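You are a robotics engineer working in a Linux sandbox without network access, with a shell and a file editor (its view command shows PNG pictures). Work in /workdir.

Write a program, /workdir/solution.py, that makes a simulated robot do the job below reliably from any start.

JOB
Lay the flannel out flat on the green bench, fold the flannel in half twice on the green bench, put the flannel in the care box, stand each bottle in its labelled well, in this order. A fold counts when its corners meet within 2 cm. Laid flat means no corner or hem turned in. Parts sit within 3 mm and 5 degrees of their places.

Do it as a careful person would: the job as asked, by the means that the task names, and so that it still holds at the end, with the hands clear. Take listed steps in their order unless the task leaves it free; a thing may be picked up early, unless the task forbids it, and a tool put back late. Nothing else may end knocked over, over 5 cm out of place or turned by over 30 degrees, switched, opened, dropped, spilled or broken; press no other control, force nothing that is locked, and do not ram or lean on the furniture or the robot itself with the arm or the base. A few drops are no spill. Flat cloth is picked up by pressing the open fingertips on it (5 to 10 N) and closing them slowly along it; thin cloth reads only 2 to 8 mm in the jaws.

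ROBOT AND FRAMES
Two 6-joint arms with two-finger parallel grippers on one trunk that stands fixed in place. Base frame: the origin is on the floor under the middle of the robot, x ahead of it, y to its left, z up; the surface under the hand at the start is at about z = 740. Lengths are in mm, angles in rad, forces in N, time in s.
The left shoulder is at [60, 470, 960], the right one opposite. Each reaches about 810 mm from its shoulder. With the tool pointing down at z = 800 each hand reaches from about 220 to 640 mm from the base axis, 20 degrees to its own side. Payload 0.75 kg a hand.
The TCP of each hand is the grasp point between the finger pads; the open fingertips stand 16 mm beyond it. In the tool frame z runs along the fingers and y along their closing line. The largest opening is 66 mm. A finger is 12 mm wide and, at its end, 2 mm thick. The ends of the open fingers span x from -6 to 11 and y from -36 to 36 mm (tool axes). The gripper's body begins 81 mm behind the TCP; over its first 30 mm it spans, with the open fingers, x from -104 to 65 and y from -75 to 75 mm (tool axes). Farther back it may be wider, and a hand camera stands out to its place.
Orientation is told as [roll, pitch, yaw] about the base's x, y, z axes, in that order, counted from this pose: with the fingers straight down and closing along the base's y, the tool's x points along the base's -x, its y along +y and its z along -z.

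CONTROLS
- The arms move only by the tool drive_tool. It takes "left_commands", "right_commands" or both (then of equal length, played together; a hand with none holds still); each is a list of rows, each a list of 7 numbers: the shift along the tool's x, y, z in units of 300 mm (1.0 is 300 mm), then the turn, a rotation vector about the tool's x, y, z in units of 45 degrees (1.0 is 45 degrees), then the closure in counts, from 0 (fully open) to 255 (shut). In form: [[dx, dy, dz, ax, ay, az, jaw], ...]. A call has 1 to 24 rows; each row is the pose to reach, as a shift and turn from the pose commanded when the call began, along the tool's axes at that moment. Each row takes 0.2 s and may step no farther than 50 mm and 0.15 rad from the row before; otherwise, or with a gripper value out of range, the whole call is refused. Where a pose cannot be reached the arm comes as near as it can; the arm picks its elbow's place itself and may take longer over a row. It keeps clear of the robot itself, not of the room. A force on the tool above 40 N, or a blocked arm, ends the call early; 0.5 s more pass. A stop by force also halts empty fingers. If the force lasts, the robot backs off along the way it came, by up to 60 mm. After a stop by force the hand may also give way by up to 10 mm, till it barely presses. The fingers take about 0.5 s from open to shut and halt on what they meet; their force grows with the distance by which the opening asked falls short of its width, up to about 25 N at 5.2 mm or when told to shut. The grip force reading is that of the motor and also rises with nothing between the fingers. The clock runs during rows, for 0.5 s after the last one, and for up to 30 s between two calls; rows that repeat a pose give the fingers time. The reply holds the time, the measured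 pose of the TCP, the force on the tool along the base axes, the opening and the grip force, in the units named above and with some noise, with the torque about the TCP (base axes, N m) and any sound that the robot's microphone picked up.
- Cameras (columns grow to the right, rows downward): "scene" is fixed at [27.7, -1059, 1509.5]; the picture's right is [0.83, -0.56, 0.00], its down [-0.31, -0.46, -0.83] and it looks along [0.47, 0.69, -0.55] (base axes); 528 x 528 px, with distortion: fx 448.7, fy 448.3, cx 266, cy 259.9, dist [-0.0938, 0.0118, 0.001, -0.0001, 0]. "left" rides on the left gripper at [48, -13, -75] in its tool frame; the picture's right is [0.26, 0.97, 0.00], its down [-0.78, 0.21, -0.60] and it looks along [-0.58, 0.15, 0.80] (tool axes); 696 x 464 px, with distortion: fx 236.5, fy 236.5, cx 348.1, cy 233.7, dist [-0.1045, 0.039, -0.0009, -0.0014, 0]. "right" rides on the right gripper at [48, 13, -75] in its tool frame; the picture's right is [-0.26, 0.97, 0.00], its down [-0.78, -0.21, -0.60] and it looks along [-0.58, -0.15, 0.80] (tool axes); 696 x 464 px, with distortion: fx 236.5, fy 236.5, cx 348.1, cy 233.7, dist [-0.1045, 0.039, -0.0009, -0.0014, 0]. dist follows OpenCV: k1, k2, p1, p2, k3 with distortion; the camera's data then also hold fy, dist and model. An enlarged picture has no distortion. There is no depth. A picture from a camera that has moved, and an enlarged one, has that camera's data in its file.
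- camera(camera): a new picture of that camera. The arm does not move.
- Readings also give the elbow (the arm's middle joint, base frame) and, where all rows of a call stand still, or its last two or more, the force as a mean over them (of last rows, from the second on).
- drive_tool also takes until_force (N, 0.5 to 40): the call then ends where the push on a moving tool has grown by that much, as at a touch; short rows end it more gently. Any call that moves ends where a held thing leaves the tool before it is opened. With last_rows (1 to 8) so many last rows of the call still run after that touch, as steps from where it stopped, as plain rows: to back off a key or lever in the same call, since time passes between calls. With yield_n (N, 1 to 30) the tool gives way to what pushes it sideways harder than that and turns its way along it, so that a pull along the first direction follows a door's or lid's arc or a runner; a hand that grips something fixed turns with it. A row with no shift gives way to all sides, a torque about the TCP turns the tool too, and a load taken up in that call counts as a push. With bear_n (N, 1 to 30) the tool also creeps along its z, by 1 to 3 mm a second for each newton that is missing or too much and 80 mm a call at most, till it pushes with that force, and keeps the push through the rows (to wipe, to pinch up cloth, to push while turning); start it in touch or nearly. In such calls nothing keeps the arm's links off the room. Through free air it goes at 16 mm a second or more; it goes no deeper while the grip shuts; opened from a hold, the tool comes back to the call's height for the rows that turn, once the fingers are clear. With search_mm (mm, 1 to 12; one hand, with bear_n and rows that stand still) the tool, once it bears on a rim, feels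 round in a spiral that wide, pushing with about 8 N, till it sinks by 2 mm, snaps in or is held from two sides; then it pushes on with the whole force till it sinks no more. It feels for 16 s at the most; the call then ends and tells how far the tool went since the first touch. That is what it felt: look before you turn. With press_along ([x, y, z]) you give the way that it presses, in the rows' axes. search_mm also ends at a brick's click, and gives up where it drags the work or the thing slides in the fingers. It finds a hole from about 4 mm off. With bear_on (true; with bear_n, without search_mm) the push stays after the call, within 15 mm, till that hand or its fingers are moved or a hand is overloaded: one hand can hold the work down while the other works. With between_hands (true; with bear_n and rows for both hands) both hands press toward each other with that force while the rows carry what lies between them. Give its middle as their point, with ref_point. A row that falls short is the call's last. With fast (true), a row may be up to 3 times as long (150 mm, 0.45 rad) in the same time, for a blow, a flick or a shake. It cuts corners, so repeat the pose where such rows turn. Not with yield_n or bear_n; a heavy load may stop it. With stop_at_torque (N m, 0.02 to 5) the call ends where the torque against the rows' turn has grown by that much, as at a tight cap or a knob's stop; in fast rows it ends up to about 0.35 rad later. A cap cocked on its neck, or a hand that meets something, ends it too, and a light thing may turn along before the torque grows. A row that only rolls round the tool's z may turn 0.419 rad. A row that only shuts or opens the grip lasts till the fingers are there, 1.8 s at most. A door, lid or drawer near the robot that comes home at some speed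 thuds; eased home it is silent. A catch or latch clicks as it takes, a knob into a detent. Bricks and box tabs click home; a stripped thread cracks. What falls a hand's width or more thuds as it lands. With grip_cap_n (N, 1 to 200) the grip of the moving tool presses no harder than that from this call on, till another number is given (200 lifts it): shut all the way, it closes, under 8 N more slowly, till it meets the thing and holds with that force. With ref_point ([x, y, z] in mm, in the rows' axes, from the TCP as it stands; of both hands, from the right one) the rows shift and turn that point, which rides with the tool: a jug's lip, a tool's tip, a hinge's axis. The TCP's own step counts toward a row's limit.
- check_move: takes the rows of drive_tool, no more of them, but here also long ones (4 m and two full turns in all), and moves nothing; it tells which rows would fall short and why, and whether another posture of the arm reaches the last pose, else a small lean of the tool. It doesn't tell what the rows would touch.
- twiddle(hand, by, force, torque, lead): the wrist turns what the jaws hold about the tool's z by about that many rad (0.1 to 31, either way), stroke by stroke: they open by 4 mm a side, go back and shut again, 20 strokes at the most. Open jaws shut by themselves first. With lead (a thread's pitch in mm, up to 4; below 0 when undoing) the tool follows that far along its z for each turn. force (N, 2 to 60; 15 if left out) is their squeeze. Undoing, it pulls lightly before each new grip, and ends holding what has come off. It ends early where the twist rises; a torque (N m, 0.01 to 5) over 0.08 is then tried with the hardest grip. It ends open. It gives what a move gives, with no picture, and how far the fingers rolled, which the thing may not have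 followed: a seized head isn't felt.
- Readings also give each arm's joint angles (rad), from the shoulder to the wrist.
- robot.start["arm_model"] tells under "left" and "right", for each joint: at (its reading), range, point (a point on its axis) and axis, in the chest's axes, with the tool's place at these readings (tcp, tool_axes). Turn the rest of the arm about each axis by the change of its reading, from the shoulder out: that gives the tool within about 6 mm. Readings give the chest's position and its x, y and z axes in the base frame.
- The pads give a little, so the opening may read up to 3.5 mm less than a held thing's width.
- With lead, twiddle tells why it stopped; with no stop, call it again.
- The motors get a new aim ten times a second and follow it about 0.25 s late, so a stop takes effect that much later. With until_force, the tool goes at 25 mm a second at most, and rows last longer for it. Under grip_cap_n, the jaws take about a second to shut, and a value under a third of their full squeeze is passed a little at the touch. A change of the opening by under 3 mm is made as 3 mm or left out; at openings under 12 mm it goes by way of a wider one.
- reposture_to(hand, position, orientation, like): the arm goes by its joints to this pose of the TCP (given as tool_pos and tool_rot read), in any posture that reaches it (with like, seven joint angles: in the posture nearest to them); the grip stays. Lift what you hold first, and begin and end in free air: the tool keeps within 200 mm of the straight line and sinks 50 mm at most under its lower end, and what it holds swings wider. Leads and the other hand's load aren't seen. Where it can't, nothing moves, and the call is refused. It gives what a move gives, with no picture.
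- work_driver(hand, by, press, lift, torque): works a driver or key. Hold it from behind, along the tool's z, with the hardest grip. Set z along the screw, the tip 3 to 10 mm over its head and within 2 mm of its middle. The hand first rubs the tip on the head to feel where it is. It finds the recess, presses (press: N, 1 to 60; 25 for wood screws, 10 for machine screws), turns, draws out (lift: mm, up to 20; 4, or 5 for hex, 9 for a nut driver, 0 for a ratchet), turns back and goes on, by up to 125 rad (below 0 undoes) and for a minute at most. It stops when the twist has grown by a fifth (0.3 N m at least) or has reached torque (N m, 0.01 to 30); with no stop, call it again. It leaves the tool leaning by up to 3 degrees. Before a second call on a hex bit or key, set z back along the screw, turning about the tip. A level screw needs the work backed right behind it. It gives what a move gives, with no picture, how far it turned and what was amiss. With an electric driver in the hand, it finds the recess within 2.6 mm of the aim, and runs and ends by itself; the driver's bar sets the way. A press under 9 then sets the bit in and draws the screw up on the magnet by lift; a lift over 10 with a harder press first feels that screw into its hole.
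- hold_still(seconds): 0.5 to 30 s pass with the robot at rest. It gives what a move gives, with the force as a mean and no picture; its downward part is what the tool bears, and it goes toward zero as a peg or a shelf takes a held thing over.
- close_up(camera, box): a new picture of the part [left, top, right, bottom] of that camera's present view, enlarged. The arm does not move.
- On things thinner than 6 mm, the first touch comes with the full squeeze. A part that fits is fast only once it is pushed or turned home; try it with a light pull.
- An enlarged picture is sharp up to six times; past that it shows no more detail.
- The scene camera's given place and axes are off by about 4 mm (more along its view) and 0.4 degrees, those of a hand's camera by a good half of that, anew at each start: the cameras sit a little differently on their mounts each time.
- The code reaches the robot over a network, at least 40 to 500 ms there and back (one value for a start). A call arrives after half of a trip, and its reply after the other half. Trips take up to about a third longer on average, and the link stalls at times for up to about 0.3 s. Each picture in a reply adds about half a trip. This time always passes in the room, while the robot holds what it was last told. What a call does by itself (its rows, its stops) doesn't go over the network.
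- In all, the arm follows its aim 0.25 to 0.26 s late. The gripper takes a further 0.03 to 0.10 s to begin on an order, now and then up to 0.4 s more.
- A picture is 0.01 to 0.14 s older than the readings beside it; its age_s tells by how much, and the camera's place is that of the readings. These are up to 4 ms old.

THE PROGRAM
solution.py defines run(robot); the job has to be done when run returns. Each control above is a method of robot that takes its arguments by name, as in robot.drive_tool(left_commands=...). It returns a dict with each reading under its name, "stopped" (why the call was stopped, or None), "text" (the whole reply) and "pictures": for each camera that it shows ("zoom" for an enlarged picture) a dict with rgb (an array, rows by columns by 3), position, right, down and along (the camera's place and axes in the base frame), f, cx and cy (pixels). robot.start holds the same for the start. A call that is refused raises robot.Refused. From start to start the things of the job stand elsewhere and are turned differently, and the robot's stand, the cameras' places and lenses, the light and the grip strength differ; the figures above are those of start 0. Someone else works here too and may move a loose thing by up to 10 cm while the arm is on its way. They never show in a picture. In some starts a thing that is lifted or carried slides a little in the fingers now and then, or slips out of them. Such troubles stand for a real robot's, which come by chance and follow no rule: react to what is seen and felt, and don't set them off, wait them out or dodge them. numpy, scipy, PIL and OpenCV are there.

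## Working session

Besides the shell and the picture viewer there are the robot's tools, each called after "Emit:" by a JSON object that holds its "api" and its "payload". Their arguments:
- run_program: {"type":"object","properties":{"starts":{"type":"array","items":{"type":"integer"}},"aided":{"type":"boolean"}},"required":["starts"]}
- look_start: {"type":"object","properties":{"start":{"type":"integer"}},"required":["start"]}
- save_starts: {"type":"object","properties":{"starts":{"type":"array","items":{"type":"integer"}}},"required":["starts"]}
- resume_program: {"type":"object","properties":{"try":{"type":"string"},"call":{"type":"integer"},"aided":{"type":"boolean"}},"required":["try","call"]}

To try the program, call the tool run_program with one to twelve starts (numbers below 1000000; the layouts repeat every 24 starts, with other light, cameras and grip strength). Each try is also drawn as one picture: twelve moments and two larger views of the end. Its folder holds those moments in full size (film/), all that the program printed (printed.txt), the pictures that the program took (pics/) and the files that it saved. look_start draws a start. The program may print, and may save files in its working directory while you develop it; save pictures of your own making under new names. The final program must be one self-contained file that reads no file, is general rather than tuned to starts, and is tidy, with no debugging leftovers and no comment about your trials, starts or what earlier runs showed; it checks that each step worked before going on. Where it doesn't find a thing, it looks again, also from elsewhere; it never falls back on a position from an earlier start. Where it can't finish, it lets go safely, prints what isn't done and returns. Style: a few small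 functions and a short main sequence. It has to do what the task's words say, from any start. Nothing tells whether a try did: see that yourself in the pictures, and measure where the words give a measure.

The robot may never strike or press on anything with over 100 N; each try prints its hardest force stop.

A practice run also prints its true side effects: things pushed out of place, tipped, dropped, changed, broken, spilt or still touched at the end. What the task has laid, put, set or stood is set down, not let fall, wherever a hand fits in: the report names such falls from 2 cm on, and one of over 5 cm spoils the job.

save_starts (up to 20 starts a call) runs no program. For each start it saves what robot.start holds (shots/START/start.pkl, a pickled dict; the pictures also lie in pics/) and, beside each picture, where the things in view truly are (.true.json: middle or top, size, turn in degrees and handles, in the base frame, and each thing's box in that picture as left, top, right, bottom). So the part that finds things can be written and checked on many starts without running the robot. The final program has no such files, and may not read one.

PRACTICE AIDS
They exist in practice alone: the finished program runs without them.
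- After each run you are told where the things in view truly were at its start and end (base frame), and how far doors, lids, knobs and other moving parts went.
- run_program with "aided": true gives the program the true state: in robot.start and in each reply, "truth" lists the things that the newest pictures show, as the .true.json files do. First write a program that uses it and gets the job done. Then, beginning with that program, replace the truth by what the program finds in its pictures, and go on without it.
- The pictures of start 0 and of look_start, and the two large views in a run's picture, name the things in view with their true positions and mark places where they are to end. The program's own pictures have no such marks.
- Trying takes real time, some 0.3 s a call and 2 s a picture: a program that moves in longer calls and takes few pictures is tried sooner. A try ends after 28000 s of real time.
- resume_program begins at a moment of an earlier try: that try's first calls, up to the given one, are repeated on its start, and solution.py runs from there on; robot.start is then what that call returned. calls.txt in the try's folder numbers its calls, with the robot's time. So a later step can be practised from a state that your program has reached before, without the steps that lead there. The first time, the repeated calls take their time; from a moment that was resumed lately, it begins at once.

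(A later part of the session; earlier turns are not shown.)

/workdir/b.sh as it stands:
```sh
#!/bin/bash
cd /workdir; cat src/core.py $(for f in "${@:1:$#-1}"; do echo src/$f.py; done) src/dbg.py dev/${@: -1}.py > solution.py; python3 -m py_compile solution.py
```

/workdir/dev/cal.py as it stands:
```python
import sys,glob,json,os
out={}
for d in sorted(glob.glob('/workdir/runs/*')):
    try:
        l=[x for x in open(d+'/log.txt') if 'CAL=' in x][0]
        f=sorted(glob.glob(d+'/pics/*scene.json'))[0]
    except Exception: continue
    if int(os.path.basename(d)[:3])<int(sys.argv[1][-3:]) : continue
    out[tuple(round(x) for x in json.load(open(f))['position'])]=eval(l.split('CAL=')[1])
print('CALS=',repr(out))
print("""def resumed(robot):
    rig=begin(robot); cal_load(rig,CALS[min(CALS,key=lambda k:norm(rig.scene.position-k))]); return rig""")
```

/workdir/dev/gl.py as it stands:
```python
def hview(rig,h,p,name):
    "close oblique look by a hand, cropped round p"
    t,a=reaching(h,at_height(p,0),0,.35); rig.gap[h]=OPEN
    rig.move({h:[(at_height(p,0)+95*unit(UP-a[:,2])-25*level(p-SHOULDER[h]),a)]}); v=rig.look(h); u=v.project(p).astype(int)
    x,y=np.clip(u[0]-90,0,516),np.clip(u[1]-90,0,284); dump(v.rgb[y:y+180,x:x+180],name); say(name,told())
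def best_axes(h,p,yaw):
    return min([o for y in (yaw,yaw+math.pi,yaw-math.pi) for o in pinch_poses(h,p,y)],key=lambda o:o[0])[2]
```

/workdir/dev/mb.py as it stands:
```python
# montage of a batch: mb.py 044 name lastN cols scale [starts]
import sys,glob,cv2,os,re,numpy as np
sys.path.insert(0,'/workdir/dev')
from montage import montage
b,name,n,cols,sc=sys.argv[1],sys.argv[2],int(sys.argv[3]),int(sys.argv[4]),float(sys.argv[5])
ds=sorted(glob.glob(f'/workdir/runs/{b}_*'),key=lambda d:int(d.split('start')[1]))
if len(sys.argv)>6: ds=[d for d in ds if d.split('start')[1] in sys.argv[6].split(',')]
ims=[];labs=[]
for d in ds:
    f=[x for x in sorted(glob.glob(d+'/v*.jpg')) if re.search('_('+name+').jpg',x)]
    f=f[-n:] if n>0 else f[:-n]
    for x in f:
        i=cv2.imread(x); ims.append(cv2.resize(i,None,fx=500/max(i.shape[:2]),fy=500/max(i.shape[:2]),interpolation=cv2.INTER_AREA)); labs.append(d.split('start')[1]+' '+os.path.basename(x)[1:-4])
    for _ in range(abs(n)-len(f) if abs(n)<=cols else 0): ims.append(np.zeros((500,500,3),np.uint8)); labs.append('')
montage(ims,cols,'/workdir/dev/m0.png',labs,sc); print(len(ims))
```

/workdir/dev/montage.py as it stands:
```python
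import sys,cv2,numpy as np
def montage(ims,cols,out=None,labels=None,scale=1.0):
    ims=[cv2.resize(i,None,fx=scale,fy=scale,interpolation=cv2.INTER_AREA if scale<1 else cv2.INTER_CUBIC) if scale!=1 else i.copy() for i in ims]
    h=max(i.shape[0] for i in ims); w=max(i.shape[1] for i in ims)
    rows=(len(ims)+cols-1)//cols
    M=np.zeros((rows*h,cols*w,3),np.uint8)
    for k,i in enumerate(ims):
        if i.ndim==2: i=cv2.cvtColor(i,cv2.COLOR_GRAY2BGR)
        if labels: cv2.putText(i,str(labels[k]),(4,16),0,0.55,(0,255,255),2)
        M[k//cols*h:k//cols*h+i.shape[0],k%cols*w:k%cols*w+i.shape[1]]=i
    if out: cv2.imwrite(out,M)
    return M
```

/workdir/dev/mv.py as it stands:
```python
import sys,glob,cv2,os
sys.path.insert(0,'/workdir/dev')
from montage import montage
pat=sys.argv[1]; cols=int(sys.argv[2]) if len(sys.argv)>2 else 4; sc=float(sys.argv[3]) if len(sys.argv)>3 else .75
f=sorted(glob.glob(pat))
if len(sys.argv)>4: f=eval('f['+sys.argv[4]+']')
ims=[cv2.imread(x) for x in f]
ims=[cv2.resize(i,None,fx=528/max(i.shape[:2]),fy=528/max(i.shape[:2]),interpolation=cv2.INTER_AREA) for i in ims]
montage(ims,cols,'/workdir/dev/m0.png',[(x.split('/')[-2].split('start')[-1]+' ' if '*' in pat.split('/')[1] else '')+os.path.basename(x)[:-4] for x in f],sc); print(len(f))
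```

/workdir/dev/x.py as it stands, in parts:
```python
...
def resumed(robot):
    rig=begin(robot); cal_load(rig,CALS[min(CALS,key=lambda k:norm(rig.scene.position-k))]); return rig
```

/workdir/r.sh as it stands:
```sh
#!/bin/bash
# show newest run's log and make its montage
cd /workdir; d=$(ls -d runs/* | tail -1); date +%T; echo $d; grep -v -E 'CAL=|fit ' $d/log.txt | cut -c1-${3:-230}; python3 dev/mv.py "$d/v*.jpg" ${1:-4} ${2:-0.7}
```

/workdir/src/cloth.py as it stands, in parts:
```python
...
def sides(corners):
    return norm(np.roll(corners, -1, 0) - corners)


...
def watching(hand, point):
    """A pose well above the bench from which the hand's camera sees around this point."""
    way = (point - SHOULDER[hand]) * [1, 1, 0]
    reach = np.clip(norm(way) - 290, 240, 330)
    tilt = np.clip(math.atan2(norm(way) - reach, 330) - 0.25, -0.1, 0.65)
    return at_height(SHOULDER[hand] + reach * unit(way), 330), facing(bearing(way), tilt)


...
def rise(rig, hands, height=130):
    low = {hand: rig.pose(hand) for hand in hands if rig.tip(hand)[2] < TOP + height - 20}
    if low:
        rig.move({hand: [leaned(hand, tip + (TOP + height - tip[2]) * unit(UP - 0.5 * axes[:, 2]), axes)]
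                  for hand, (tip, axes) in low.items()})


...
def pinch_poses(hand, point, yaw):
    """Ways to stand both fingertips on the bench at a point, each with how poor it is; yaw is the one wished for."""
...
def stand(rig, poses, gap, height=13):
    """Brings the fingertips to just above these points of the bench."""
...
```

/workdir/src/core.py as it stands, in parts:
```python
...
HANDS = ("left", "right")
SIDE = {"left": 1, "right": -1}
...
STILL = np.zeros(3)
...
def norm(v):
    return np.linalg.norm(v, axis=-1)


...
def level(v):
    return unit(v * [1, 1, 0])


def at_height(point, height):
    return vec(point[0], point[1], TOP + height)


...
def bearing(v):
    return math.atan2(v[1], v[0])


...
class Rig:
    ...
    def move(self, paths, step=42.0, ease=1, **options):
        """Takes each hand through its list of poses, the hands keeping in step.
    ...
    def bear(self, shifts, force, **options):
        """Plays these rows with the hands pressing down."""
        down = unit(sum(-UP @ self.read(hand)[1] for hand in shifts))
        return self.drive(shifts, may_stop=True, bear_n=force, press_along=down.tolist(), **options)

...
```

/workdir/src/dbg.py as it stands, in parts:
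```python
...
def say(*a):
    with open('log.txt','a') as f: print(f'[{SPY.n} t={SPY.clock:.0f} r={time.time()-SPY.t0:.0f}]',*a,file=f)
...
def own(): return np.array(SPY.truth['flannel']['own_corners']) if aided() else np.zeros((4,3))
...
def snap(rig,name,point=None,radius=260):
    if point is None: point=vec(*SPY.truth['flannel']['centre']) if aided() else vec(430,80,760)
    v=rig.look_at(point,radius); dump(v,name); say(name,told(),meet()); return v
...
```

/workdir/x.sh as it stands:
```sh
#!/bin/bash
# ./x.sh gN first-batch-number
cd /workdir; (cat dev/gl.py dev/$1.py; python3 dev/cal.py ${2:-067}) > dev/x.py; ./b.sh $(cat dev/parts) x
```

```bash
cd /workdir; for f in g1 g2 g3 g5 g10 g11 e24 e30; do echo "== $f"; cut -c1-210 dev/$f.py | head -22; done
```

```text
== g1
def run(robot):
    rig=begin(robot); cal_load(rig,CAL); park(rig,['right']); snap(rig,'start',None,230)
    c=own(); L=c[np.argmax(c@vec(1,1,0))]; R=c[np.argmax(c@vec(1,-1,0))]
    h='left'; hview(rig,h,L,'L0')
    p=L+vec(-10,-14,0); A=best_axes(h,p,0)
    stand(rig,{h:(p,A)},0,24); rig.bear({h:[(Z0,Z0,g) for g in [0]*12+[*np.linspace(4,66,12)]]},4); state(rig,h,'spread'); say(told()); rise(rig,[h],70); hview(rig,h,L,'L1')
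    m=c.mean(0)+vec(60,40,0); stand(rig,{h:(m,best_axes(h,m,0))},66); rig.bear({h:[(Z0,Z0,66)]*8},5)
    h='right'; hview(rig,h,R,'R0')
    p=R+vec(-12,60,0); A=best_axes(h,p,.6); stand(rig,{h:(p,A)},0)
    rig.bear({h:[(Z0,Z0,0)]*6+[(-Y*d,Z0,0) for d in np.linspace(6,105,18)]},2.5); state(rig,h,'wiped'); say(told()); rise(rig,[h],70); hview(rig,h,R,'R1')
    park(rig); snap(rig,'end',None,230)
== g2
def run(robot):
    rig=begin(robot); cal_load(rig,CAL); s=survey(rig,vec(450,0,740)); c=s.corners(); say(c[:,:2].tolist())
    park(rig,['left']); h='right'; k=c[1]; out=unit(k-s.middle); snap(rig,'c',k-20*out,60); hview(rig,h,k-15*out,'R0')
    p=k-62*out; A=best_axes(h,p,bearing(out)+math.pi/2); say('yaw',bearing(-A[:,0]),tilt_of(A))
    pinch(rig,{h:(p,A)},30); snap(rig,'pinched',k-20*out,60); dump(rig.look(h),'cam')
    rig.move({h:[(at_height(rig.tip(h),35),A)]},10); snap(rig,'up35',k-20*out+20*UP,60); dump(rig.look(h),'cam')
    rig.move({h:[(at_height(rig.tip(h),80),A)]},10); snap(rig,'up80',k-20*out+50*UP,60); dump(rig.look(h),'cam')
== g3
def lv(rig,p,name):
    "zoomed look by the left hand"
    v=rig.look('left'); u=v.project(p).astype(int); v=rig.look('left',[u[0]-48,u[1]-40,u[0]+48,u[1]+40]); dump(v.rgb[::-1,::-1],name); say(name,own()[1],'tip',rig.tip('right'))
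def run(robot):
    rig=begin(robot); cal_load(rig,CAL); k=vec(585.5,-122,740); out=unit(vec(1,-1,0)); h='right'
    rig.move({'left':[(vec(500,160,800),facing(-1.25,.7))]})
    p=k-60*out; A=best_axes(h,p,bearing(out)+math.pi/2); side=np.cross(out,UP)
    pinch(rig,{h:(p,A)},42); lv(rig,k-30*out,'pinched'); t=rig.tip(h)
    def at(d,z,r): return leaned(h,at_height(t+d*out,z),turn(side*r)@A)
    rig.move({h:[at(0,40,.3),at(0,52,.85)]},10); lv(rig,k-30*out,'rolled')
    rig.move({h:[at(-12,30,.85)]},8); lv(rig,k-30*out,'mid')
    rig.move({h:[at(-28,16,.8)]},8); lv(rig,k-30*out,'down')
    rig.move({h:[at(-30,14,0)]},8); lv(rig,k-30*out,'back')
    rig.bear({h:[(Z0,Z0,g) for g in [0]*8+[*np.linspace(4,30,8)]]},4); lv(rig,k-30*out,'opened')
    rise(rig,[h],80); lv(rig,k-30*out,'free'); say(told())
== g5
def lv(rig,h,p,name):
    "zoomed look by a hand"
    v=rig.look(h); u=np.clip(v.project(p).astype(int),[49,41],[646,422]); v=rig.look(h,[u[0]-48,u[1]-40,u[0]+48,u[1]+40]); dump(v.rgb[::-1,::-1],name); c=own(); say(name,c[norm(c-p).argmin()],'tip',rig.tip('rig
def run(robot):
    rig=begin(robot); cal_load(rig,CAL); s=survey(rig,vec(470,0,740)); c=s.corners(); miss=s.missing(c)
    for n in (0,2):
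        k=c[n]; t=time.time(); h,(p,A),(a,B)=plan_wipe(s,k,miss[n]+26); o=OTHER[h]; out=level(k-p); say('plan',h,p,a,time.time()-t)
        pin(rig,o,a,B); lv(rig,o,k,'before'); stand(rig,{h:(p,A)},0)
        rig.bear({h:[(Z0,Z0,0)]*8+[(out*d,Z0,0) for d in np.linspace(3,30,10)]},2); lv(rig,o,k,'half')
        rig.bear({h:[(out*d,Z0,0) for d in np.linspace(3,40,12)]},2); lv(rig,o,k,'end')
        rise(rig,[h],80); lv(rig,o,k,'free'); rise(rig,HANDS); rig.move({x:[watching(x,s.middle)] for x in HANDS}); snap(rig,'s',k,60)
    survey(rig,vec(470,0,740))
== g10
def sweep(rig, hand, corner, way, depth, roll, force=4):
    start=corner-depth*way
    axes=best_axes(hand,start+30*way,bearing(way)+math.pi/2)
    axes=turn(roll*np.cross(way,UP))@axes
    stand(rig,{hand:(start,axes)},0.0); state(rig,hand,'stood')
    gaps=[0.0]*9+[*np.linspace(4,66,13)]+[66.]*2
    rig.bear({hand:[(unit(way+roll*UP)*g/2,STILL,g) for g in gaps]},force); state(rig,hand,'swept')
    t,a=rig.pose(hand); say('roll now',round(float(a[2,1]*np.sign(a[:,1]@way)),3))
    snap(rig,'during',corner,90)
    rise(rig,[hand])
def run(robot):
    rig=begin(robot); cal_load(rig,CAL)
    sheet=survey(rig,vec(490,0,TOP)); c=sheet.corners()
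    for k in flaws(sheet):
        hand='left' if c[k][1]>sheet.middle[1] else 'right'
        hview(rig,hand,c[k],'before')
        sweep(rig,hand,c[k],unit(c[k]-sheet.middle),66,0.05)
        hview(rig,hand,c[k],'after')
        rig.move({hand:[watching(hand,sheet.middle)]})
    survey(rig,sheet.middle)
== g11
def run(robot):
    rig=begin(robot); cal_load(rig,CAL); mid=vec(450,lane(rig),TOP)
    sheet=survey(rig,mid)
    pair=hem_pair(sheet,False,65)
    for h in HANDS: take(rig,sheet,h,*pair[h])
    lay(rig,sheet,turn_over=True)
    sheet=survey(rig,mid); c=sheet.corners()
    for k in flaws(sheet):
        if k in (0,3): sweep(rig,c[k],unit(unit(c[k]-c[k-1])+unit(c[k]-c[k-3])))
    sheet=survey(rig,mid)
    pair=hem_pair(sheet,False,0)
    for h in HANDS: take(rig,sheet,h,*pair[h])
    lay(rig,sheet,turn_over=False)
    sheet=survey(rig,mid)
== e24
def run(robot):
    rig=begin(robot); cal_load(rig,CAL); h='right'
    c=quad(survey(rig,vec(390,60,740))); lo,hi=(c[0]+c[1])/2,(c[2]+c[3])/2; way=unit(hi-lo); say('ends',lo,hi,c[:,:2].tolist()); meet()
    rig.move({'left':[watching('left',vec(390,50,740))]})
    ahead=np.cross(way,UP); p=(lo+hi)/2+8*ahead
    ax=fit_tilt(h,p,bearing(ahead)); t0=tilt_of(ax); say('tilt',t0)
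    rig.move({h:[(at_height(p,130),ax)]})
    pinchm(rig,{h:(p-3*toward(bearing(p-SHOULDER[h])),ax)},66); snap(rig,'held',None,170)
    s=rig.tip(h); L=124
    def at(p,z,lean=0,t=0): return leaned(h,at_height(p,z),turn(X*lean)@facing(0,t))
    rig.move({h:[(at_height(s,40),ax),(at_height(s,L+45),ax)]},22,ease=5); snap(rig,'up',at_height(s,90),160); dump(rig.look('left'),'side')
    a=vec(400,60,0)
    rig.move({h:[at(a,L+45,.35)]},22,ease=5); rig.settle({h:at(a,L+22,.35)},2,.1); snap(rig,'up2',at_height(a,90),160); dump(rig.look('left'),'side')
    rows_to(rig,[{h:at(a-d*Y,z,l)} for d,z,l in ((60,L+8,.45),(145,L-40,.6),(160,L-55,.65),(160,L-55,.65))],fast=True); snap(rig,'half',None,160)
    rig.move({h:[at(a-205*Y,24,.95)]},18,ease=5); snap(rig,'down',None,140); meet()
    opening(rig,[h],30)
    rig.move({h:[at(a-255*Y,40,.95),at(a-270*Y,130,.5)]},15); park(rig); snap(rig,'fold2',None,130); meet()
== e30
def run(robot):
    rig=begin(robot); cal_load(rig,CAL); B=.3
    c=quad(survey(rig,vec(380,120,740))); say(c[:,:2].tolist()); meet()
    k=c[3]; a=unit(c[2]-c[3]); b=unit(c[0]-c[3]); psi=bearing(-b)
    def ax(psi,lean): return turn(UP*psi)@hemax(0,lean,B)
    p=k+36*a+8*b; L=facing(bearing(a)-math.pi/2,.45)
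    A=ax(psi,-.9); n=A[:,1]*np.sign(A[2,1])
    def by_lower(i,z,gap=60): return at_height(k+72*b+i*a,z)+gap/2*n,A
    rig.gap['right']=60
    rig.move({'left':[(at_height(p,120),L)],'right':[by_lower(-30,110)]})
    pinchm(rig,{'left':(p,L)},36); snap(rig,'pinched',None,130); meet()
    rig.move({'left':[(at_height(p+6*(a+b),70),L)]},12); snap(rig,'lifted',None,130); meet()
    rig.move({'right':[by_lower(-25,14)]},20); rig.settle({'right':by_lower(-20,6)}); dump(rig.look('right'),'rcam')
    rig.move({'right':[by_lower(26,6)]},10); rig.settle({'right':by_lower(26,6)}); dump(rig.look('right'),'rcam'); snap(rig,'under',None,130)
    gs=list(np.linspace(60,0,12))+[0,0]
    rig.drive({'right':[(-n*(60-x)*.2,Z0,x) for x in gs]},may_stop=True); say(gaps(rig)); dump(rig.look('right'),'rcam'); meet()
    rig.move({'left':[(at_height(p,35),L)]},12); opening(rig,['left'],30); rig.move({'left':[(at_height(p+40*Y,120),L),watching('left',vec(380,0,740))]}); snap(rig,'alone',None,130); meet()
    t=rig.tip('right'); h='right'
    rig.move({h:[leaned(h,at_height(t+25*a,80),ax(psi,-.55)),leaned(h,at_height(t+80*a,175),ax(psi,0))]},18,ease=5); snap(rig,'hang',at_height(t+80*a,90),130); meet()
    box=rig.box; psi=box[2]
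    def at(y,z,lean): return leaned(h,on_box(box,vec(0,y,z)),ax(psi,lean))
    rig.move({h:[at(200,175,0),at(160,150,.2)]},25,ease=5); snap(rig,'before',on_box(box,vec(0,120,60)),170); meet(); dump(rig.look('left'),'lcam')
```

```bash
cd /workdir; grep -v -E "CAL=|WRIST" runs/094_start55/log.txt | tail -22 | cut -c1-170; python3 - <<'E'
import sys,glob,cv2
sys.path.insert(0,'dev')
from montage import montage
f=[sorted(glob.glob('runs/094_start57/pics/*scene.png'))[1]]+sorted(glob.glob('runs/094_start55/v*end.jpg'))+sorted(glob.glob('runs/094_start63/v*end.jpg'))+[sorted(glob.glob('runs/094_start56/v*'+n+'.jpg'))[0] for n in ('FLAT','fold1','end_taken','fold2')]+[sorted(glob.glob('runs/094_start70/v*'+n+'.jpg'))[0] for n in ('FLAT','fold1','end_taken','fold2','boxed')]
montage([cv2.resize(cv2.imread(x),(500,500)) for x in f],4,'dev/m0.png',[x[9:] for x in f],.8)
E
```

```text
[266 t=463 r=768] boxed [[339, -175, 755], [344, -165, 745], [343, -163, 747], [342, -164, 750]] open 0.26 top 766.0 [3, 3, 5, 12, 15, 15]
[266 t=463 r=768] gaps [66.1, 28.4]
[269 t=466 r=771] neat [3.7 9.4 0. ] [0.1 3.7 3.6 1.9] [3, 3, 5, 12, 15, 15]
[269 t=466 r=771] AWAY [3, 3, 5, 12, 15, 15]
[272 t=468 r=773] box [ 422.4 -246.4] 0.001 [418.0, -244.0, 744.0]
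[273 t=468 r=774] seated []
[285 t=479 r=784] bottles {'oil': ([598.0, -448.0], 4), 'polish': ([628.0, -328.0], 13)}
[288 t=481 r=786] well oil [  57.7 -132.    26. ] clear 0.51
[290 t=484 r=789] fit oil err [ 3.4 -1.6] moved [-0.8 -1.1] contrast 0.95 True
[292 t=485 r=790] fit oil err [ 3.7 -2. ] moved [ 0.3 -0.4] contrast 0.98 True
[297 t=492 r=794] fit oil err [ 3.6 -1.9] moved [-0.   0.1] contrast 0.83 False
[297 t=492 r=794] picked oil held [-0.8  0.2 36.8] tilt 0.00 gap 26.4
[300 t=496 r=797] well oil [  58.  -131.8   26. ] clear 0.69
[309 t=504 r=803] lowered to 19.0 off [0.1 0.5] [-0.7, -0.8, 10.2]
[313 t=508 r=807] well oil [  56.5 -131.5   26. ] clear 0.77
[329 t=524 r=818] lowered to 0.3 off [-1.5 -0.1] [-5.7, -1.1, 2.8]
[334 t=530 r=823] box [ 420.8 -246.5] -0.007 [416.0, -244.0, 744.0]
[335 t=530 r=824] well oil [ -53.5 -127.9   26. ] clear 0.28
[335 t=530 r=824] seated ['oil']
[353 t=545 r=839] bottles {}
[353 t=545 r=839] TROUBLE not every bottle is seen standing in its well
[355 t=548 r=841] end [[338, -175, 755], [343, -164, 745], [341, -162, 747], [341, -163, 750]] open 0.26 top 766.0 [3, 3, 5, 13, 16, 16]
```

View /workdir/dev/m0.png

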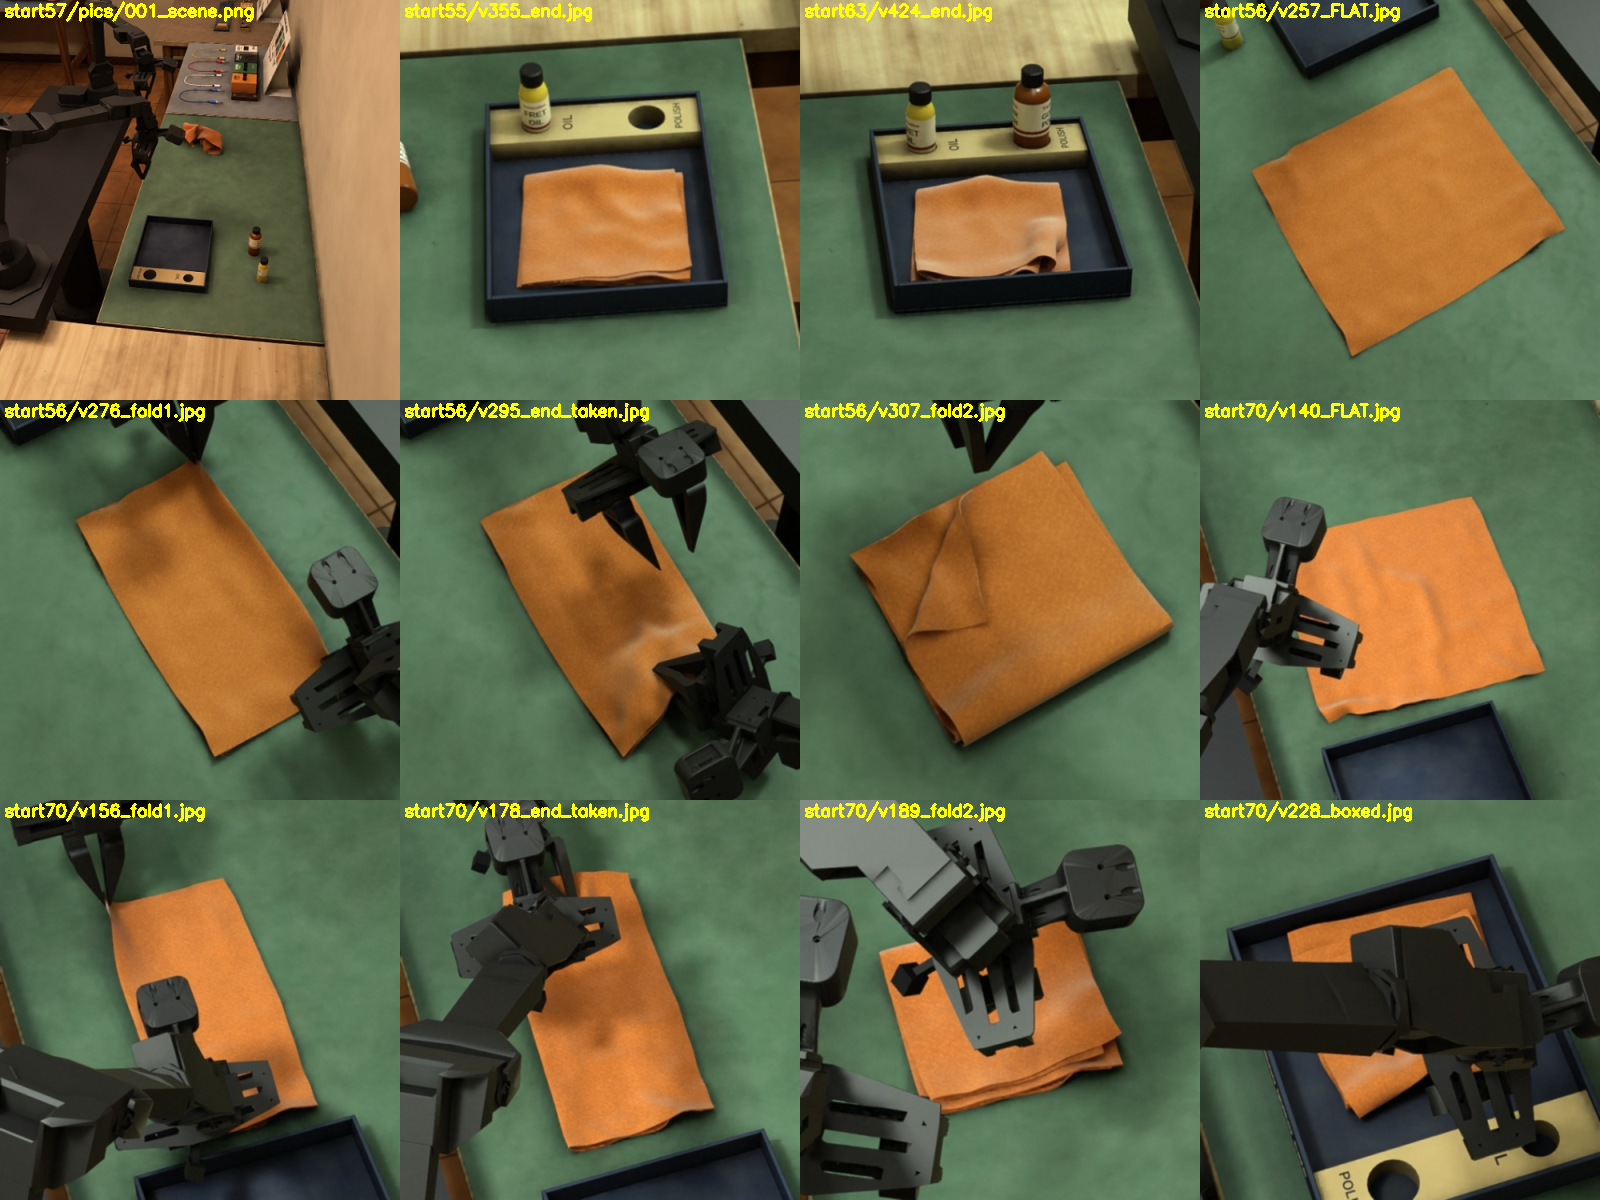

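```bash
cd /workdir; grep -E "fit |picked|lowered|bottles|STOP" runs/094_start55/log.txt | head -12 | cut -c1-150; cat > dev/g47.py <<'E'
def dist():
    c=own(); c=c[np.argsort([bearing(p-c.mean(0)) for p in c])]
    return c, f"right/far/left/near {sides(c).round()} diag {norm(c[:2]-c[2:]).round()} z {c[:,2]-740}"
def tug(rig,pl,pr,inset,travel,force=3):
    way=level(pl-pr); mid=(pl+pr)/2; cen=own().mean(0); P={'left':pl-inset*way,'right':pr+inset*way}
    off=level(cen-mid)*10*(norm(cen-mid)>60)
    poses={h:(at_height(P[h]+off,0),min(pinch_poses(h,at_height(P[h],0),0),key=lambda o:o[0])[2]) for h in HANDS}
    stand(rig,poses,0.0,15)
    rig.bear({h:[(STILL,STILL,0.0)]*12 for h in HANDS},force)
    rig.bear({h:[(SIDE[h]*way*d,STILL,0.0) for d in np.linspace(2,travel,20)] for h in HANDS},force); say('pulled',dist()[1],rig.reading['left_ft_force'],rig.reading['right_ft_force'])
    rise(rig,HANDS); rig.move({h:[watching(h,cen)] for h in HANDS}); snap(rig,'tugged',None,200); say('after',dist()[1])
def run(robot):
    rig=resumed(robot); snap(rig,'start',None,200); say(dist()[1])
    for a,b in ((2,1),(3,0),(2,0),(3,1)):
        c=dist()[0]; tug(rig,c[a],c[b],45,65)
E
./x.sh g47 082
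```

```text
[61 t=76 r=66] bottles {'oil': ([607.0, -190.0], 6), 'polish': ([610.0, -277.0], 5)}
[63 t=79 r=68] fit oil err [ 3.3 -4.3] moved [-0.9  1.2] contrast 0.90 True
[65 t=80 r=69] fit oil err [ 3.4 -4.1] moved [0.1 0.2] contrast 0.94 True
[71 t=87 r=75] fit oil err [ 4.5 -3.7] moved [0.1 1.4] contrast 0.98 False
[71 t=87 r=75] picked oil held [10.3  0.2 33.3] tilt 0.28 gap 26.4
[78 t=97 r=82] lowered to 5.9 off [1.6 1.7] [-10.8, -0.2, 10.8]
[98 t=118 r=105] bottles {'oil': ([598.0, -448.0], 4), 'polish': ([631.0, -325.0], 18)}
[285 t=479 r=784] bottles {'oil': ([598.0, -448.0], 4), 'polish': ([628.0, -328.0], 13)}
[290 t=484 r=789] fit oil err [ 3.4 -1.6] moved [-0.8 -1.1] contrast 0.95 True
[292 t=485 r=790] fit oil err [ 3.7 -2. ] moved [ 0.3 -0.4] contrast 0.98 True
[297 t=492 r=794] fit oil err [ 3.6 -1.9] moved [-0.   0.1] contrast 0.83 False
[297 t=492 r=794] picked oil held [-0.8  0.2 36.8] tilt 0.00 gap 26.4
```

Emit:
{"api": "resume_program", "payload": {"try": "094_start51", "call": 294, "aided": true}}

```text
start 51: the program ran to its end; ended at 567 s after 36 calls; force stops 0; side effects: none; picture: runs/095_start51/film.png
truly, at the start (base frame, mm): flannel middle [356.0, 153.0, 766.0], its own corners [[402.0, 135.0, 741.0], [339.0, 62.0, 741.0], [317.0, 112.0, 747.0], [369.0, 300.0, 752.0]], 24% lying open; green bench top [498.0, -180.0, 740.0], turned -90.0 degrees; care box top [368.0, -444.0, 744.0], turned -90.0 degrees; polish bottle middle [718.0, -466.0, 791.0], turned -119.0 degrees; oil bottle middle [625.0, -499.0, 785.0], turned -33.0 degrees; saddle middle [408.0, -980.0, 747.0], turned -95.0 degrees; height wheel middle [363.0, -1045.0, 744.0], turned -90.0 degrees
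truly, at the end (base frame, mm): flannel middle [412.0, -100.0, 742.0], its own corners [[252.0, 47.0, 743.0], [260.0, -213.0, 748.0], [562.0, -228.0, 746.0], [549.0, 33.0, 741.0]], 85% lying open; green bench top [498.0, -180.0, 740.0], turned -90.0 degrees; care box top [368.0, -444.0, 744.0], turned -90.0 degrees; polish bottle middle [718.0, -466.0, 791.0], turned -119.0 degrees; oil bottle middle [625.0, -499.0, 785.0], turned -33.0 degrees; care box middle [368.0, -470.0, 756.0], turned -90.0 degrees
```

```bash
cd /workdir; ./r.sh 3 1.0 | grep -v -E "WRIST|tugged"
```

```text
00:10:45
runs/095_start51
[2 t=499 r=1] start [[281, 135, 746], [300, -152, 747], [597, -119, 748], [588, 145, 748]] open 0.96 top 753.0 [264, 288, 299, 307, 405, 414]
[2 t=499 r=1] right/far/left/near [299. 264. 307. 288.] diag [414. 405.] z [7. 8. 8. 6.]
[10 t=514 r=16] pulled right/far/left/near [293. 263. 305. 287.] diag [408. 405.] z [ 7.  9. 22.  6.] [7.4, -14.4, 6.4] [5.1, 12.8, 8.6]
[13 t=518 r=20] after right/far/left/near [301. 261. 314. 288.] diag [414. 410.] z [7. 8. 1. 5.]
[18 t=530 r=36] pulled right/far/left/near [304. 262. 313. 299.] diag [423. 409.] z [0. 8. 1. 4.] [3.5, -14.8, 7.0] [3.9, 9.4, 8.9]
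[21 t=534 r=39] after right/far/left/near [305. 260. 312. 295.] diag [421. 409.] z [6. 8. 1. 5.]
[25 t=546 r=53] pulled right/far/left/near [289. 255. 286. 281.] diag [411. 374.] z [11.  8.  7.  3.] [-11.3, 5.7, 4.4] [7.6, 6.7, 9.3]
[28 t=550 r=56] after right/far/left/near [299. 263. 300. 283.] diag [429. 379.] z [7. 7. 1. 5.]
[33 t=562 r=71] pulled right/far/left/near [294. 264. 295. 288.] diag [359. 443.] z [ 7.  8.  1. 15.] [8.6, -13.0, 6.2] [-17.3, -3.8, 6.3]
[36 t=566 r=75] after right/far/left/near [302. 261. 297. 260.] diag [380. 414.] z [8. 6. 1. 3.]
5
```

View /workdir/dev/m0.png

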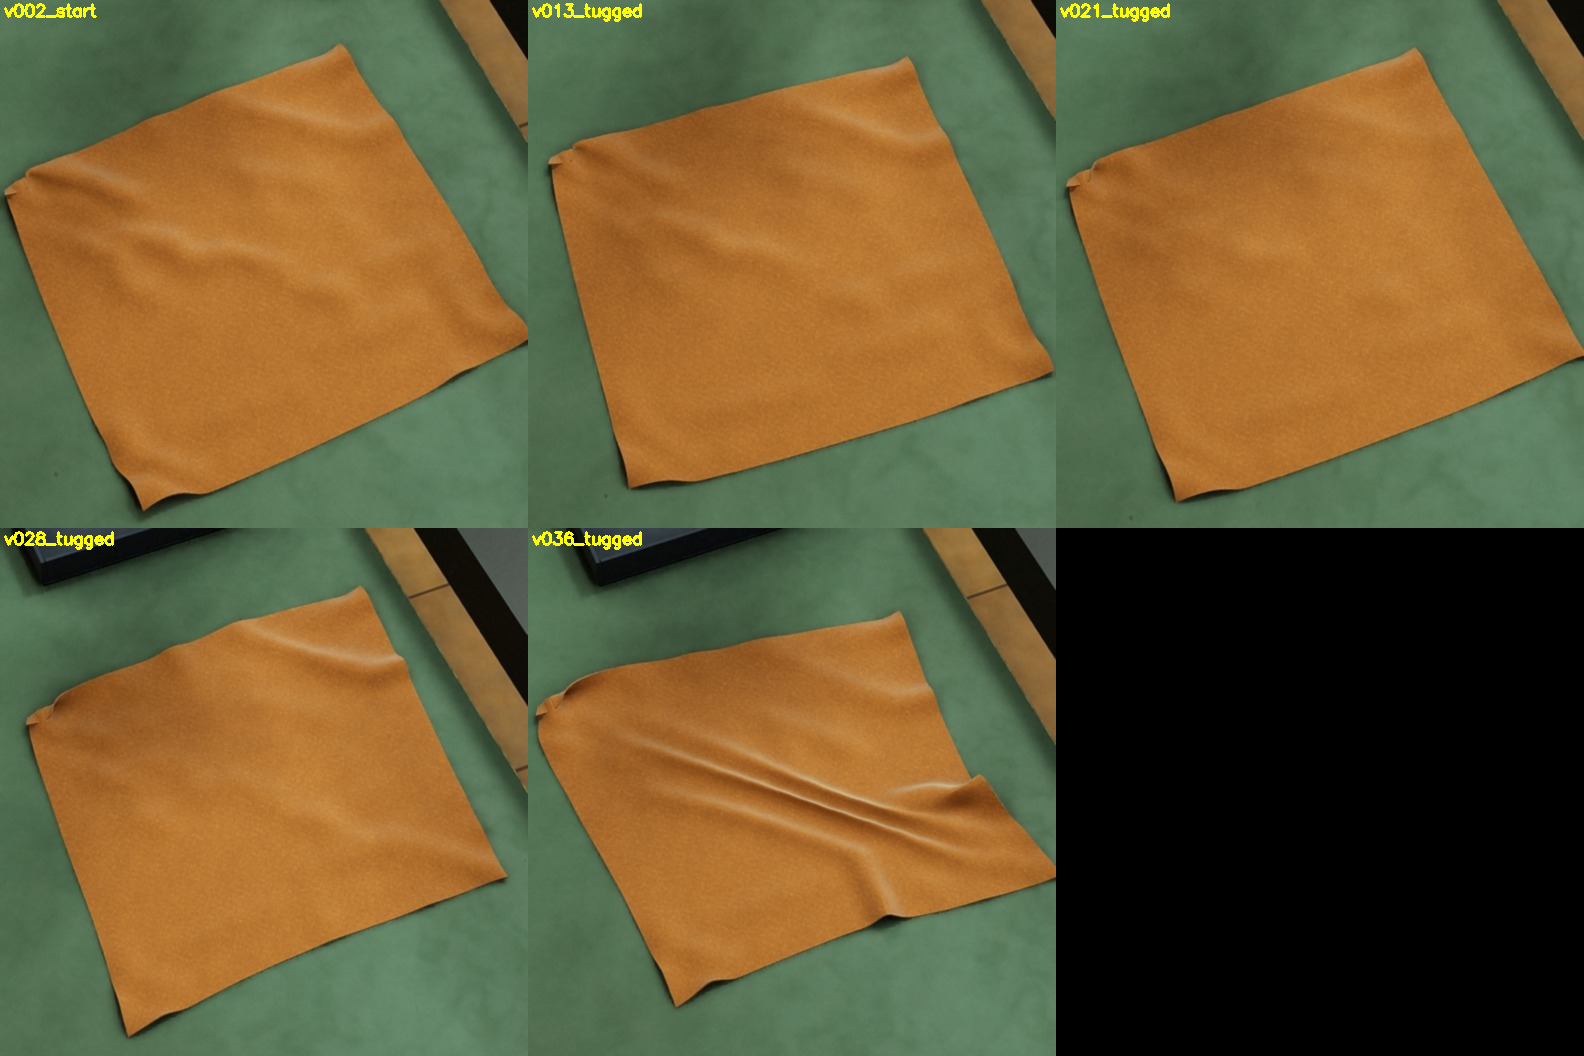

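```bash
cd /workdir; python3 dev/mb.py 094 'survey' -16 8 0.48 62,66,68
```

```text
47
```

View /workdir/dev/m0.png

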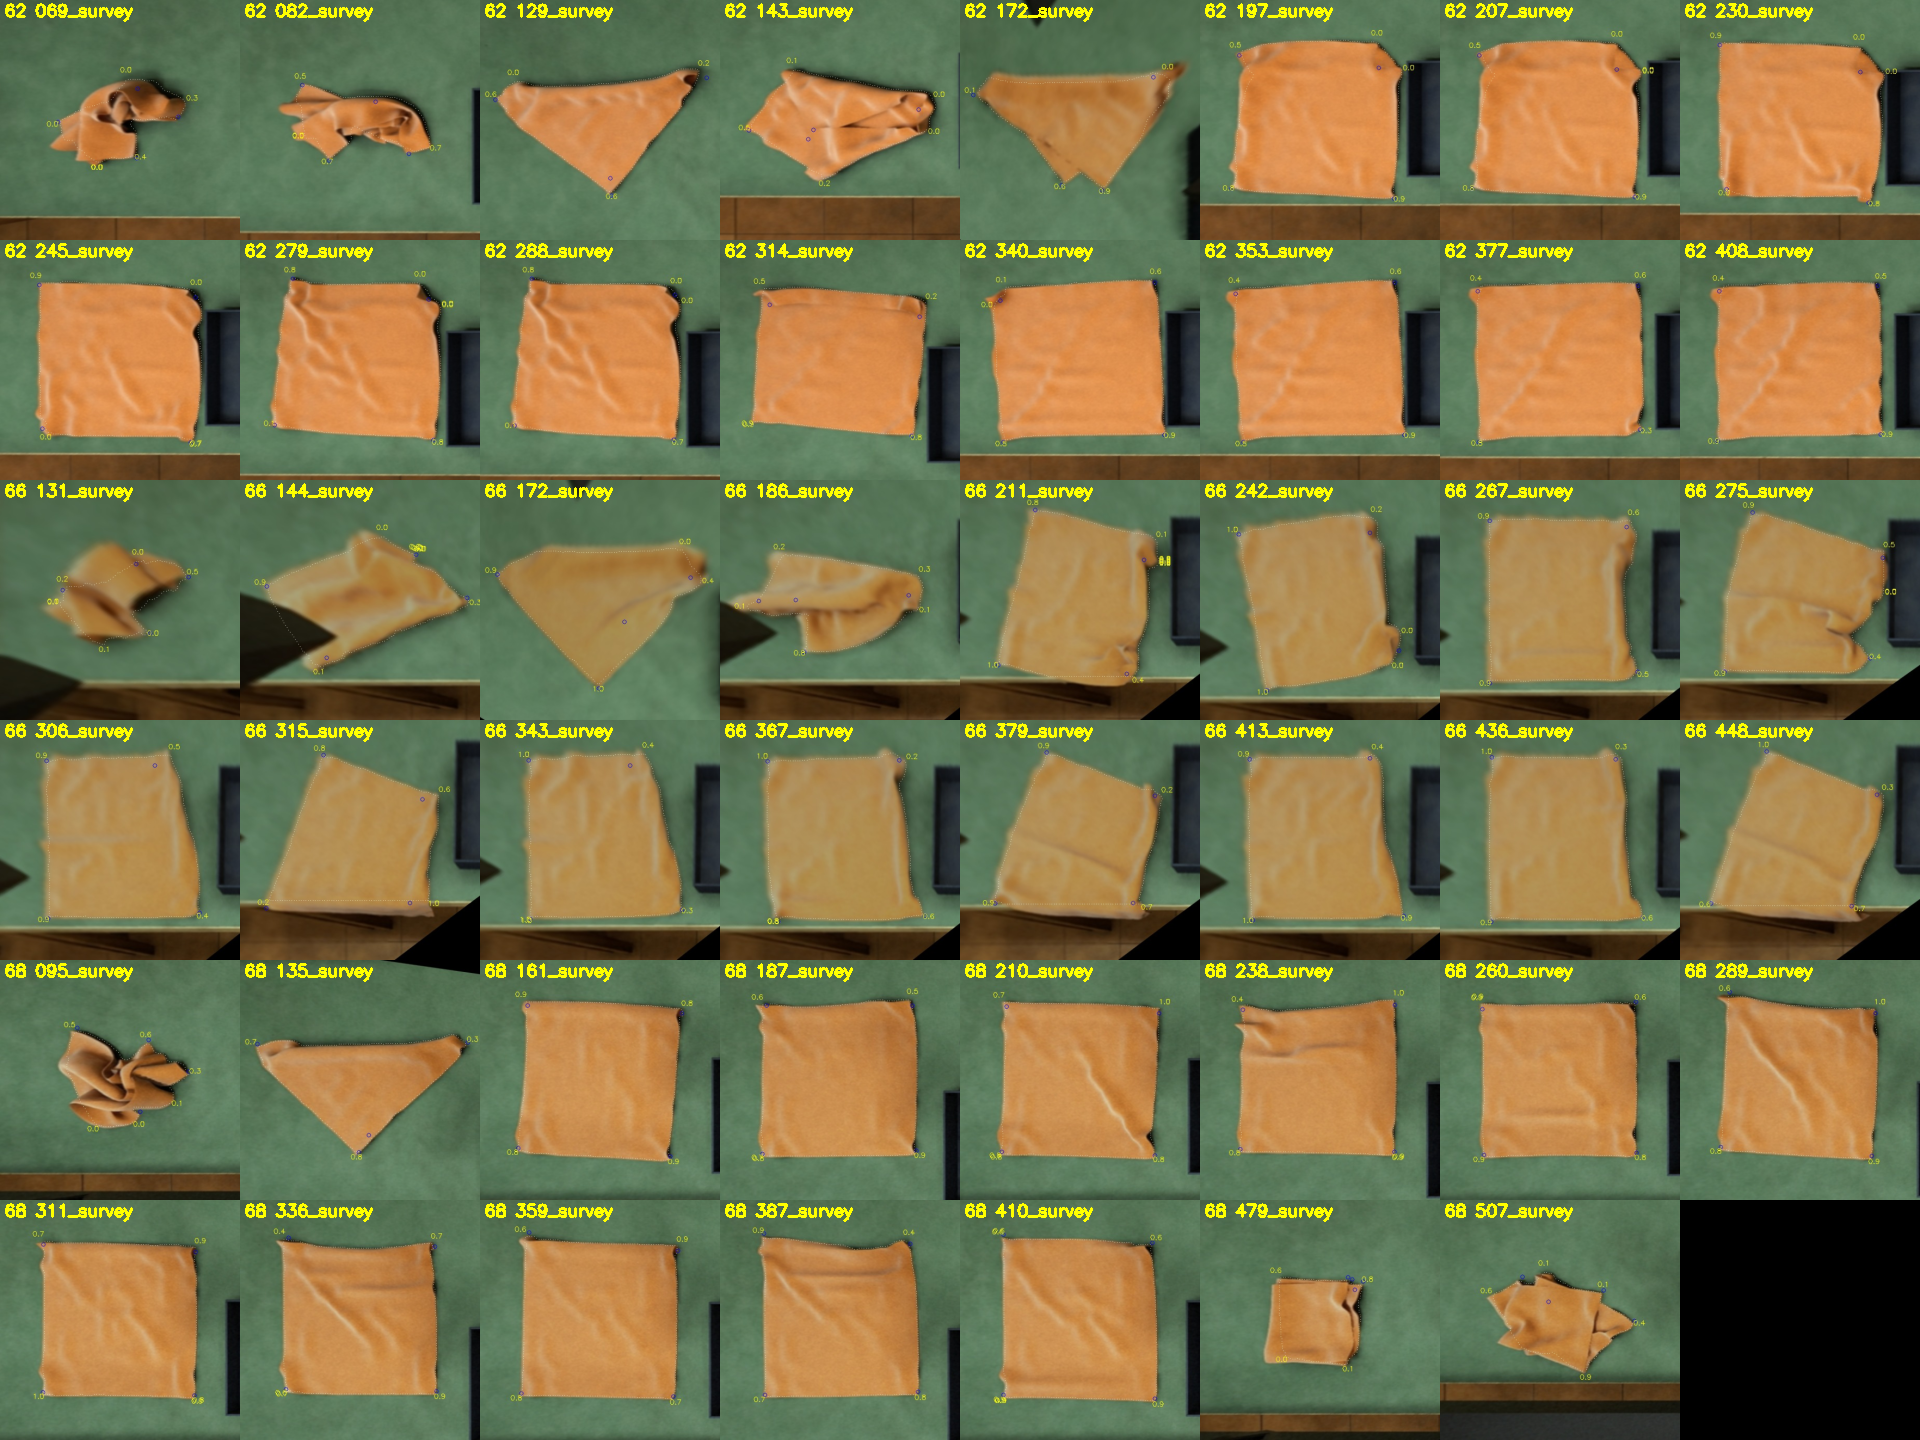

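```bash
cd /workdir; cat > dev/fe.py <<'E'
import sys,glob,re,ast,numpy as np
for d in sorted(sum((glob.glob(f'/workdir/runs/{b}_*') for b in sys.argv[1:]),[])):
    o=[]
    for l in open(d+'/log.txt'):
        m=re.search(r'\] (FLAT|fold1|end_taken|fold2|boxed) (\[\[.*\]\])',l)
        if not m: continue
        c=np.array(ast.literal_eval(m[2]))
        if m[1]=='FLAT' or not o and m[1]!='FLAT':
            e=c-c.mean(0); idx=np.argsort(np.arctan2(e[:,1],e[:,0])) if m[1]=='FLAT' else None  # NR FR FL NL
            if idx is None: break
            q=c[idx]; o.append('\n   flat '+str(np.linalg.norm(np.roll(q,-1,0)-q,axis=1).round().astype(int).tolist())); continue
        q=c[idx][:,:2]
        if m[1] in('fold1','end_taken'): o.append(f"{m[1][:5]} R{(q[1]-q[0]).tolist()} L{(q[2]-q[3]).tolist()}")
        else: o.append(f"{m[1]} {(q-q[:2].mean(0)).round().astype(int).tolist()} ={np.linalg.norm(c[:,None]-c,axis=-1).max():.0f}")
    if o: print(d[-11:],*o)
E
python3 dev/fe.py 087 094 | tr -d ' ' | sed 's/fold/ fold/g; s/end_t/ end/; s/boxed/ boxed/'; python3 dev/mb.py 094 'neat' -1 4 0.9 49,51,55,58,63,65,68,70
```

```text
087_start30
flat[307,277,300,289] fold1R[3,3]L[-10,-15] endR[1,4]L[-3,-27] fold2[[0,-1],[0,1],[-23,11],[-2,10]]=26
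087_start31
flat[290,309,288,311] fold1R[161,72]L[9,77] endR[186,80]L[-2,49] fold2[[-98,-28],[98,28],[54,42],[46,103]]=203
087_start33
flat[312,290,311,292] fold1R[4,0]L[1,-7] endR[4,0]L[2,-5] fold2[[-2,0],[2,0],[-2,2],[2,6]]=9
087_start35
flat[283,306,292,312] fold1R[7,5]L[-2,0] endR[5,5]L[3,-5] fold2[[-2,-2],[2,2],[-14,-4],[-9,2]]=18
087_start36
flat[311,289,312,286] fold1R[5,0]L[0,-6]
087_start39
flat[287,299,295,314] fold1R[17,12]L[4,7] endR[18,12]L[9,6] fold2[[-10,-5],[10,5],[0,-20],[-1,-5]]=27
087_start43
flat[306,286,314,294] fold1R[252,88]L[3,101] endR[217,113]L[-17,60] fold2[[-112,-36],[112,36],[60,82],[52,138]]=241
087_start45
flat[303,291,304,279] fold1R[7,-2]L[-1,0] endR[6,-1]L[1,-3] fold2[[-2,1],[2,-1],[-6,0],[2,7]]=11
094_start49
flat[291,310,281,287] fold1R[28,6]L[0,10] endR[24,8]L[-1,7] fold2[[-14,-4],[14,4],[-2,6],[3,24]]=37 boxed[[15,6],[-15,-6],[0,-11],[-8,-34]]=46
094_start51
flat[299,264,307,288] fold1R[16,31]L[0,0] endR[15,30]L[-3,2] fold2[[-7,-14],[7,14],[-24,8],[13,10]]=38 boxed[[7,13],[-7,-13],[15,-12],[-14,-19]]=38
094_start55
flat[308,296,314,290] fold1R[5,-3]L[7,2] endR[5,-2]L[5,2] fold2[[-2,0],[2,0],[-4,-2],[-2,6]]=11 boxed[[0,-1],[0,1],[-2,0],[-4,-11]]=15
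094_start56
flat[313,292,311,292] fold1R[2,0]L[7,-2] endR[2,2]L[5,-1] fold2[[-1,-1],[1,1],[2,-8],[-53,76]]=100
094_start58
flat[313,282,306,294] fold1R[8,-3]L[2,-17] endR[6,-1]L[-2,-15] fold2[[-2,1],[2,-1],[-16,13],[-8,3]]=28 boxed[[0,-2],[0,2],[14,-4],[8,-6]]=21
094_start63
flat[289,307,260,306] fold1R[6,11]L[1,4] endR[5,10]L[6,3] fold2[[-2,-5],[2,5],[-59,25],[-38,14]]=64 boxed[[0,4],[0,-4],[52,-24],[20,-10]]=59
094_start65
flat[305,293,311,280] fold1R[2,-1]L[2,-6] endR[2,-1]L[13,-2] fold2[[-2,0],[2,0],[-6,-6],[-1,2]]=9 boxed[[2,-1],[-2,1],[-2,3],[-2,-4]]=12
094_start68
flat[299,286,308,291] fold1R[17,13]L[6,13] endR[14,15]L[-1,13] fold2[[-12,-6],[12,6],[4,-22],[8,-2]]=30
094_start70
flat[280,309,294,304] fold1R[12,-1]L[-1,-2] endR[10,-1]L[0,-3] fold2[[-4,0],[4,0],[-20,14],[10,16]]=32 boxed[[2,-1],[-2,1],[-2,-19],[-11,-34]]=36
8
```

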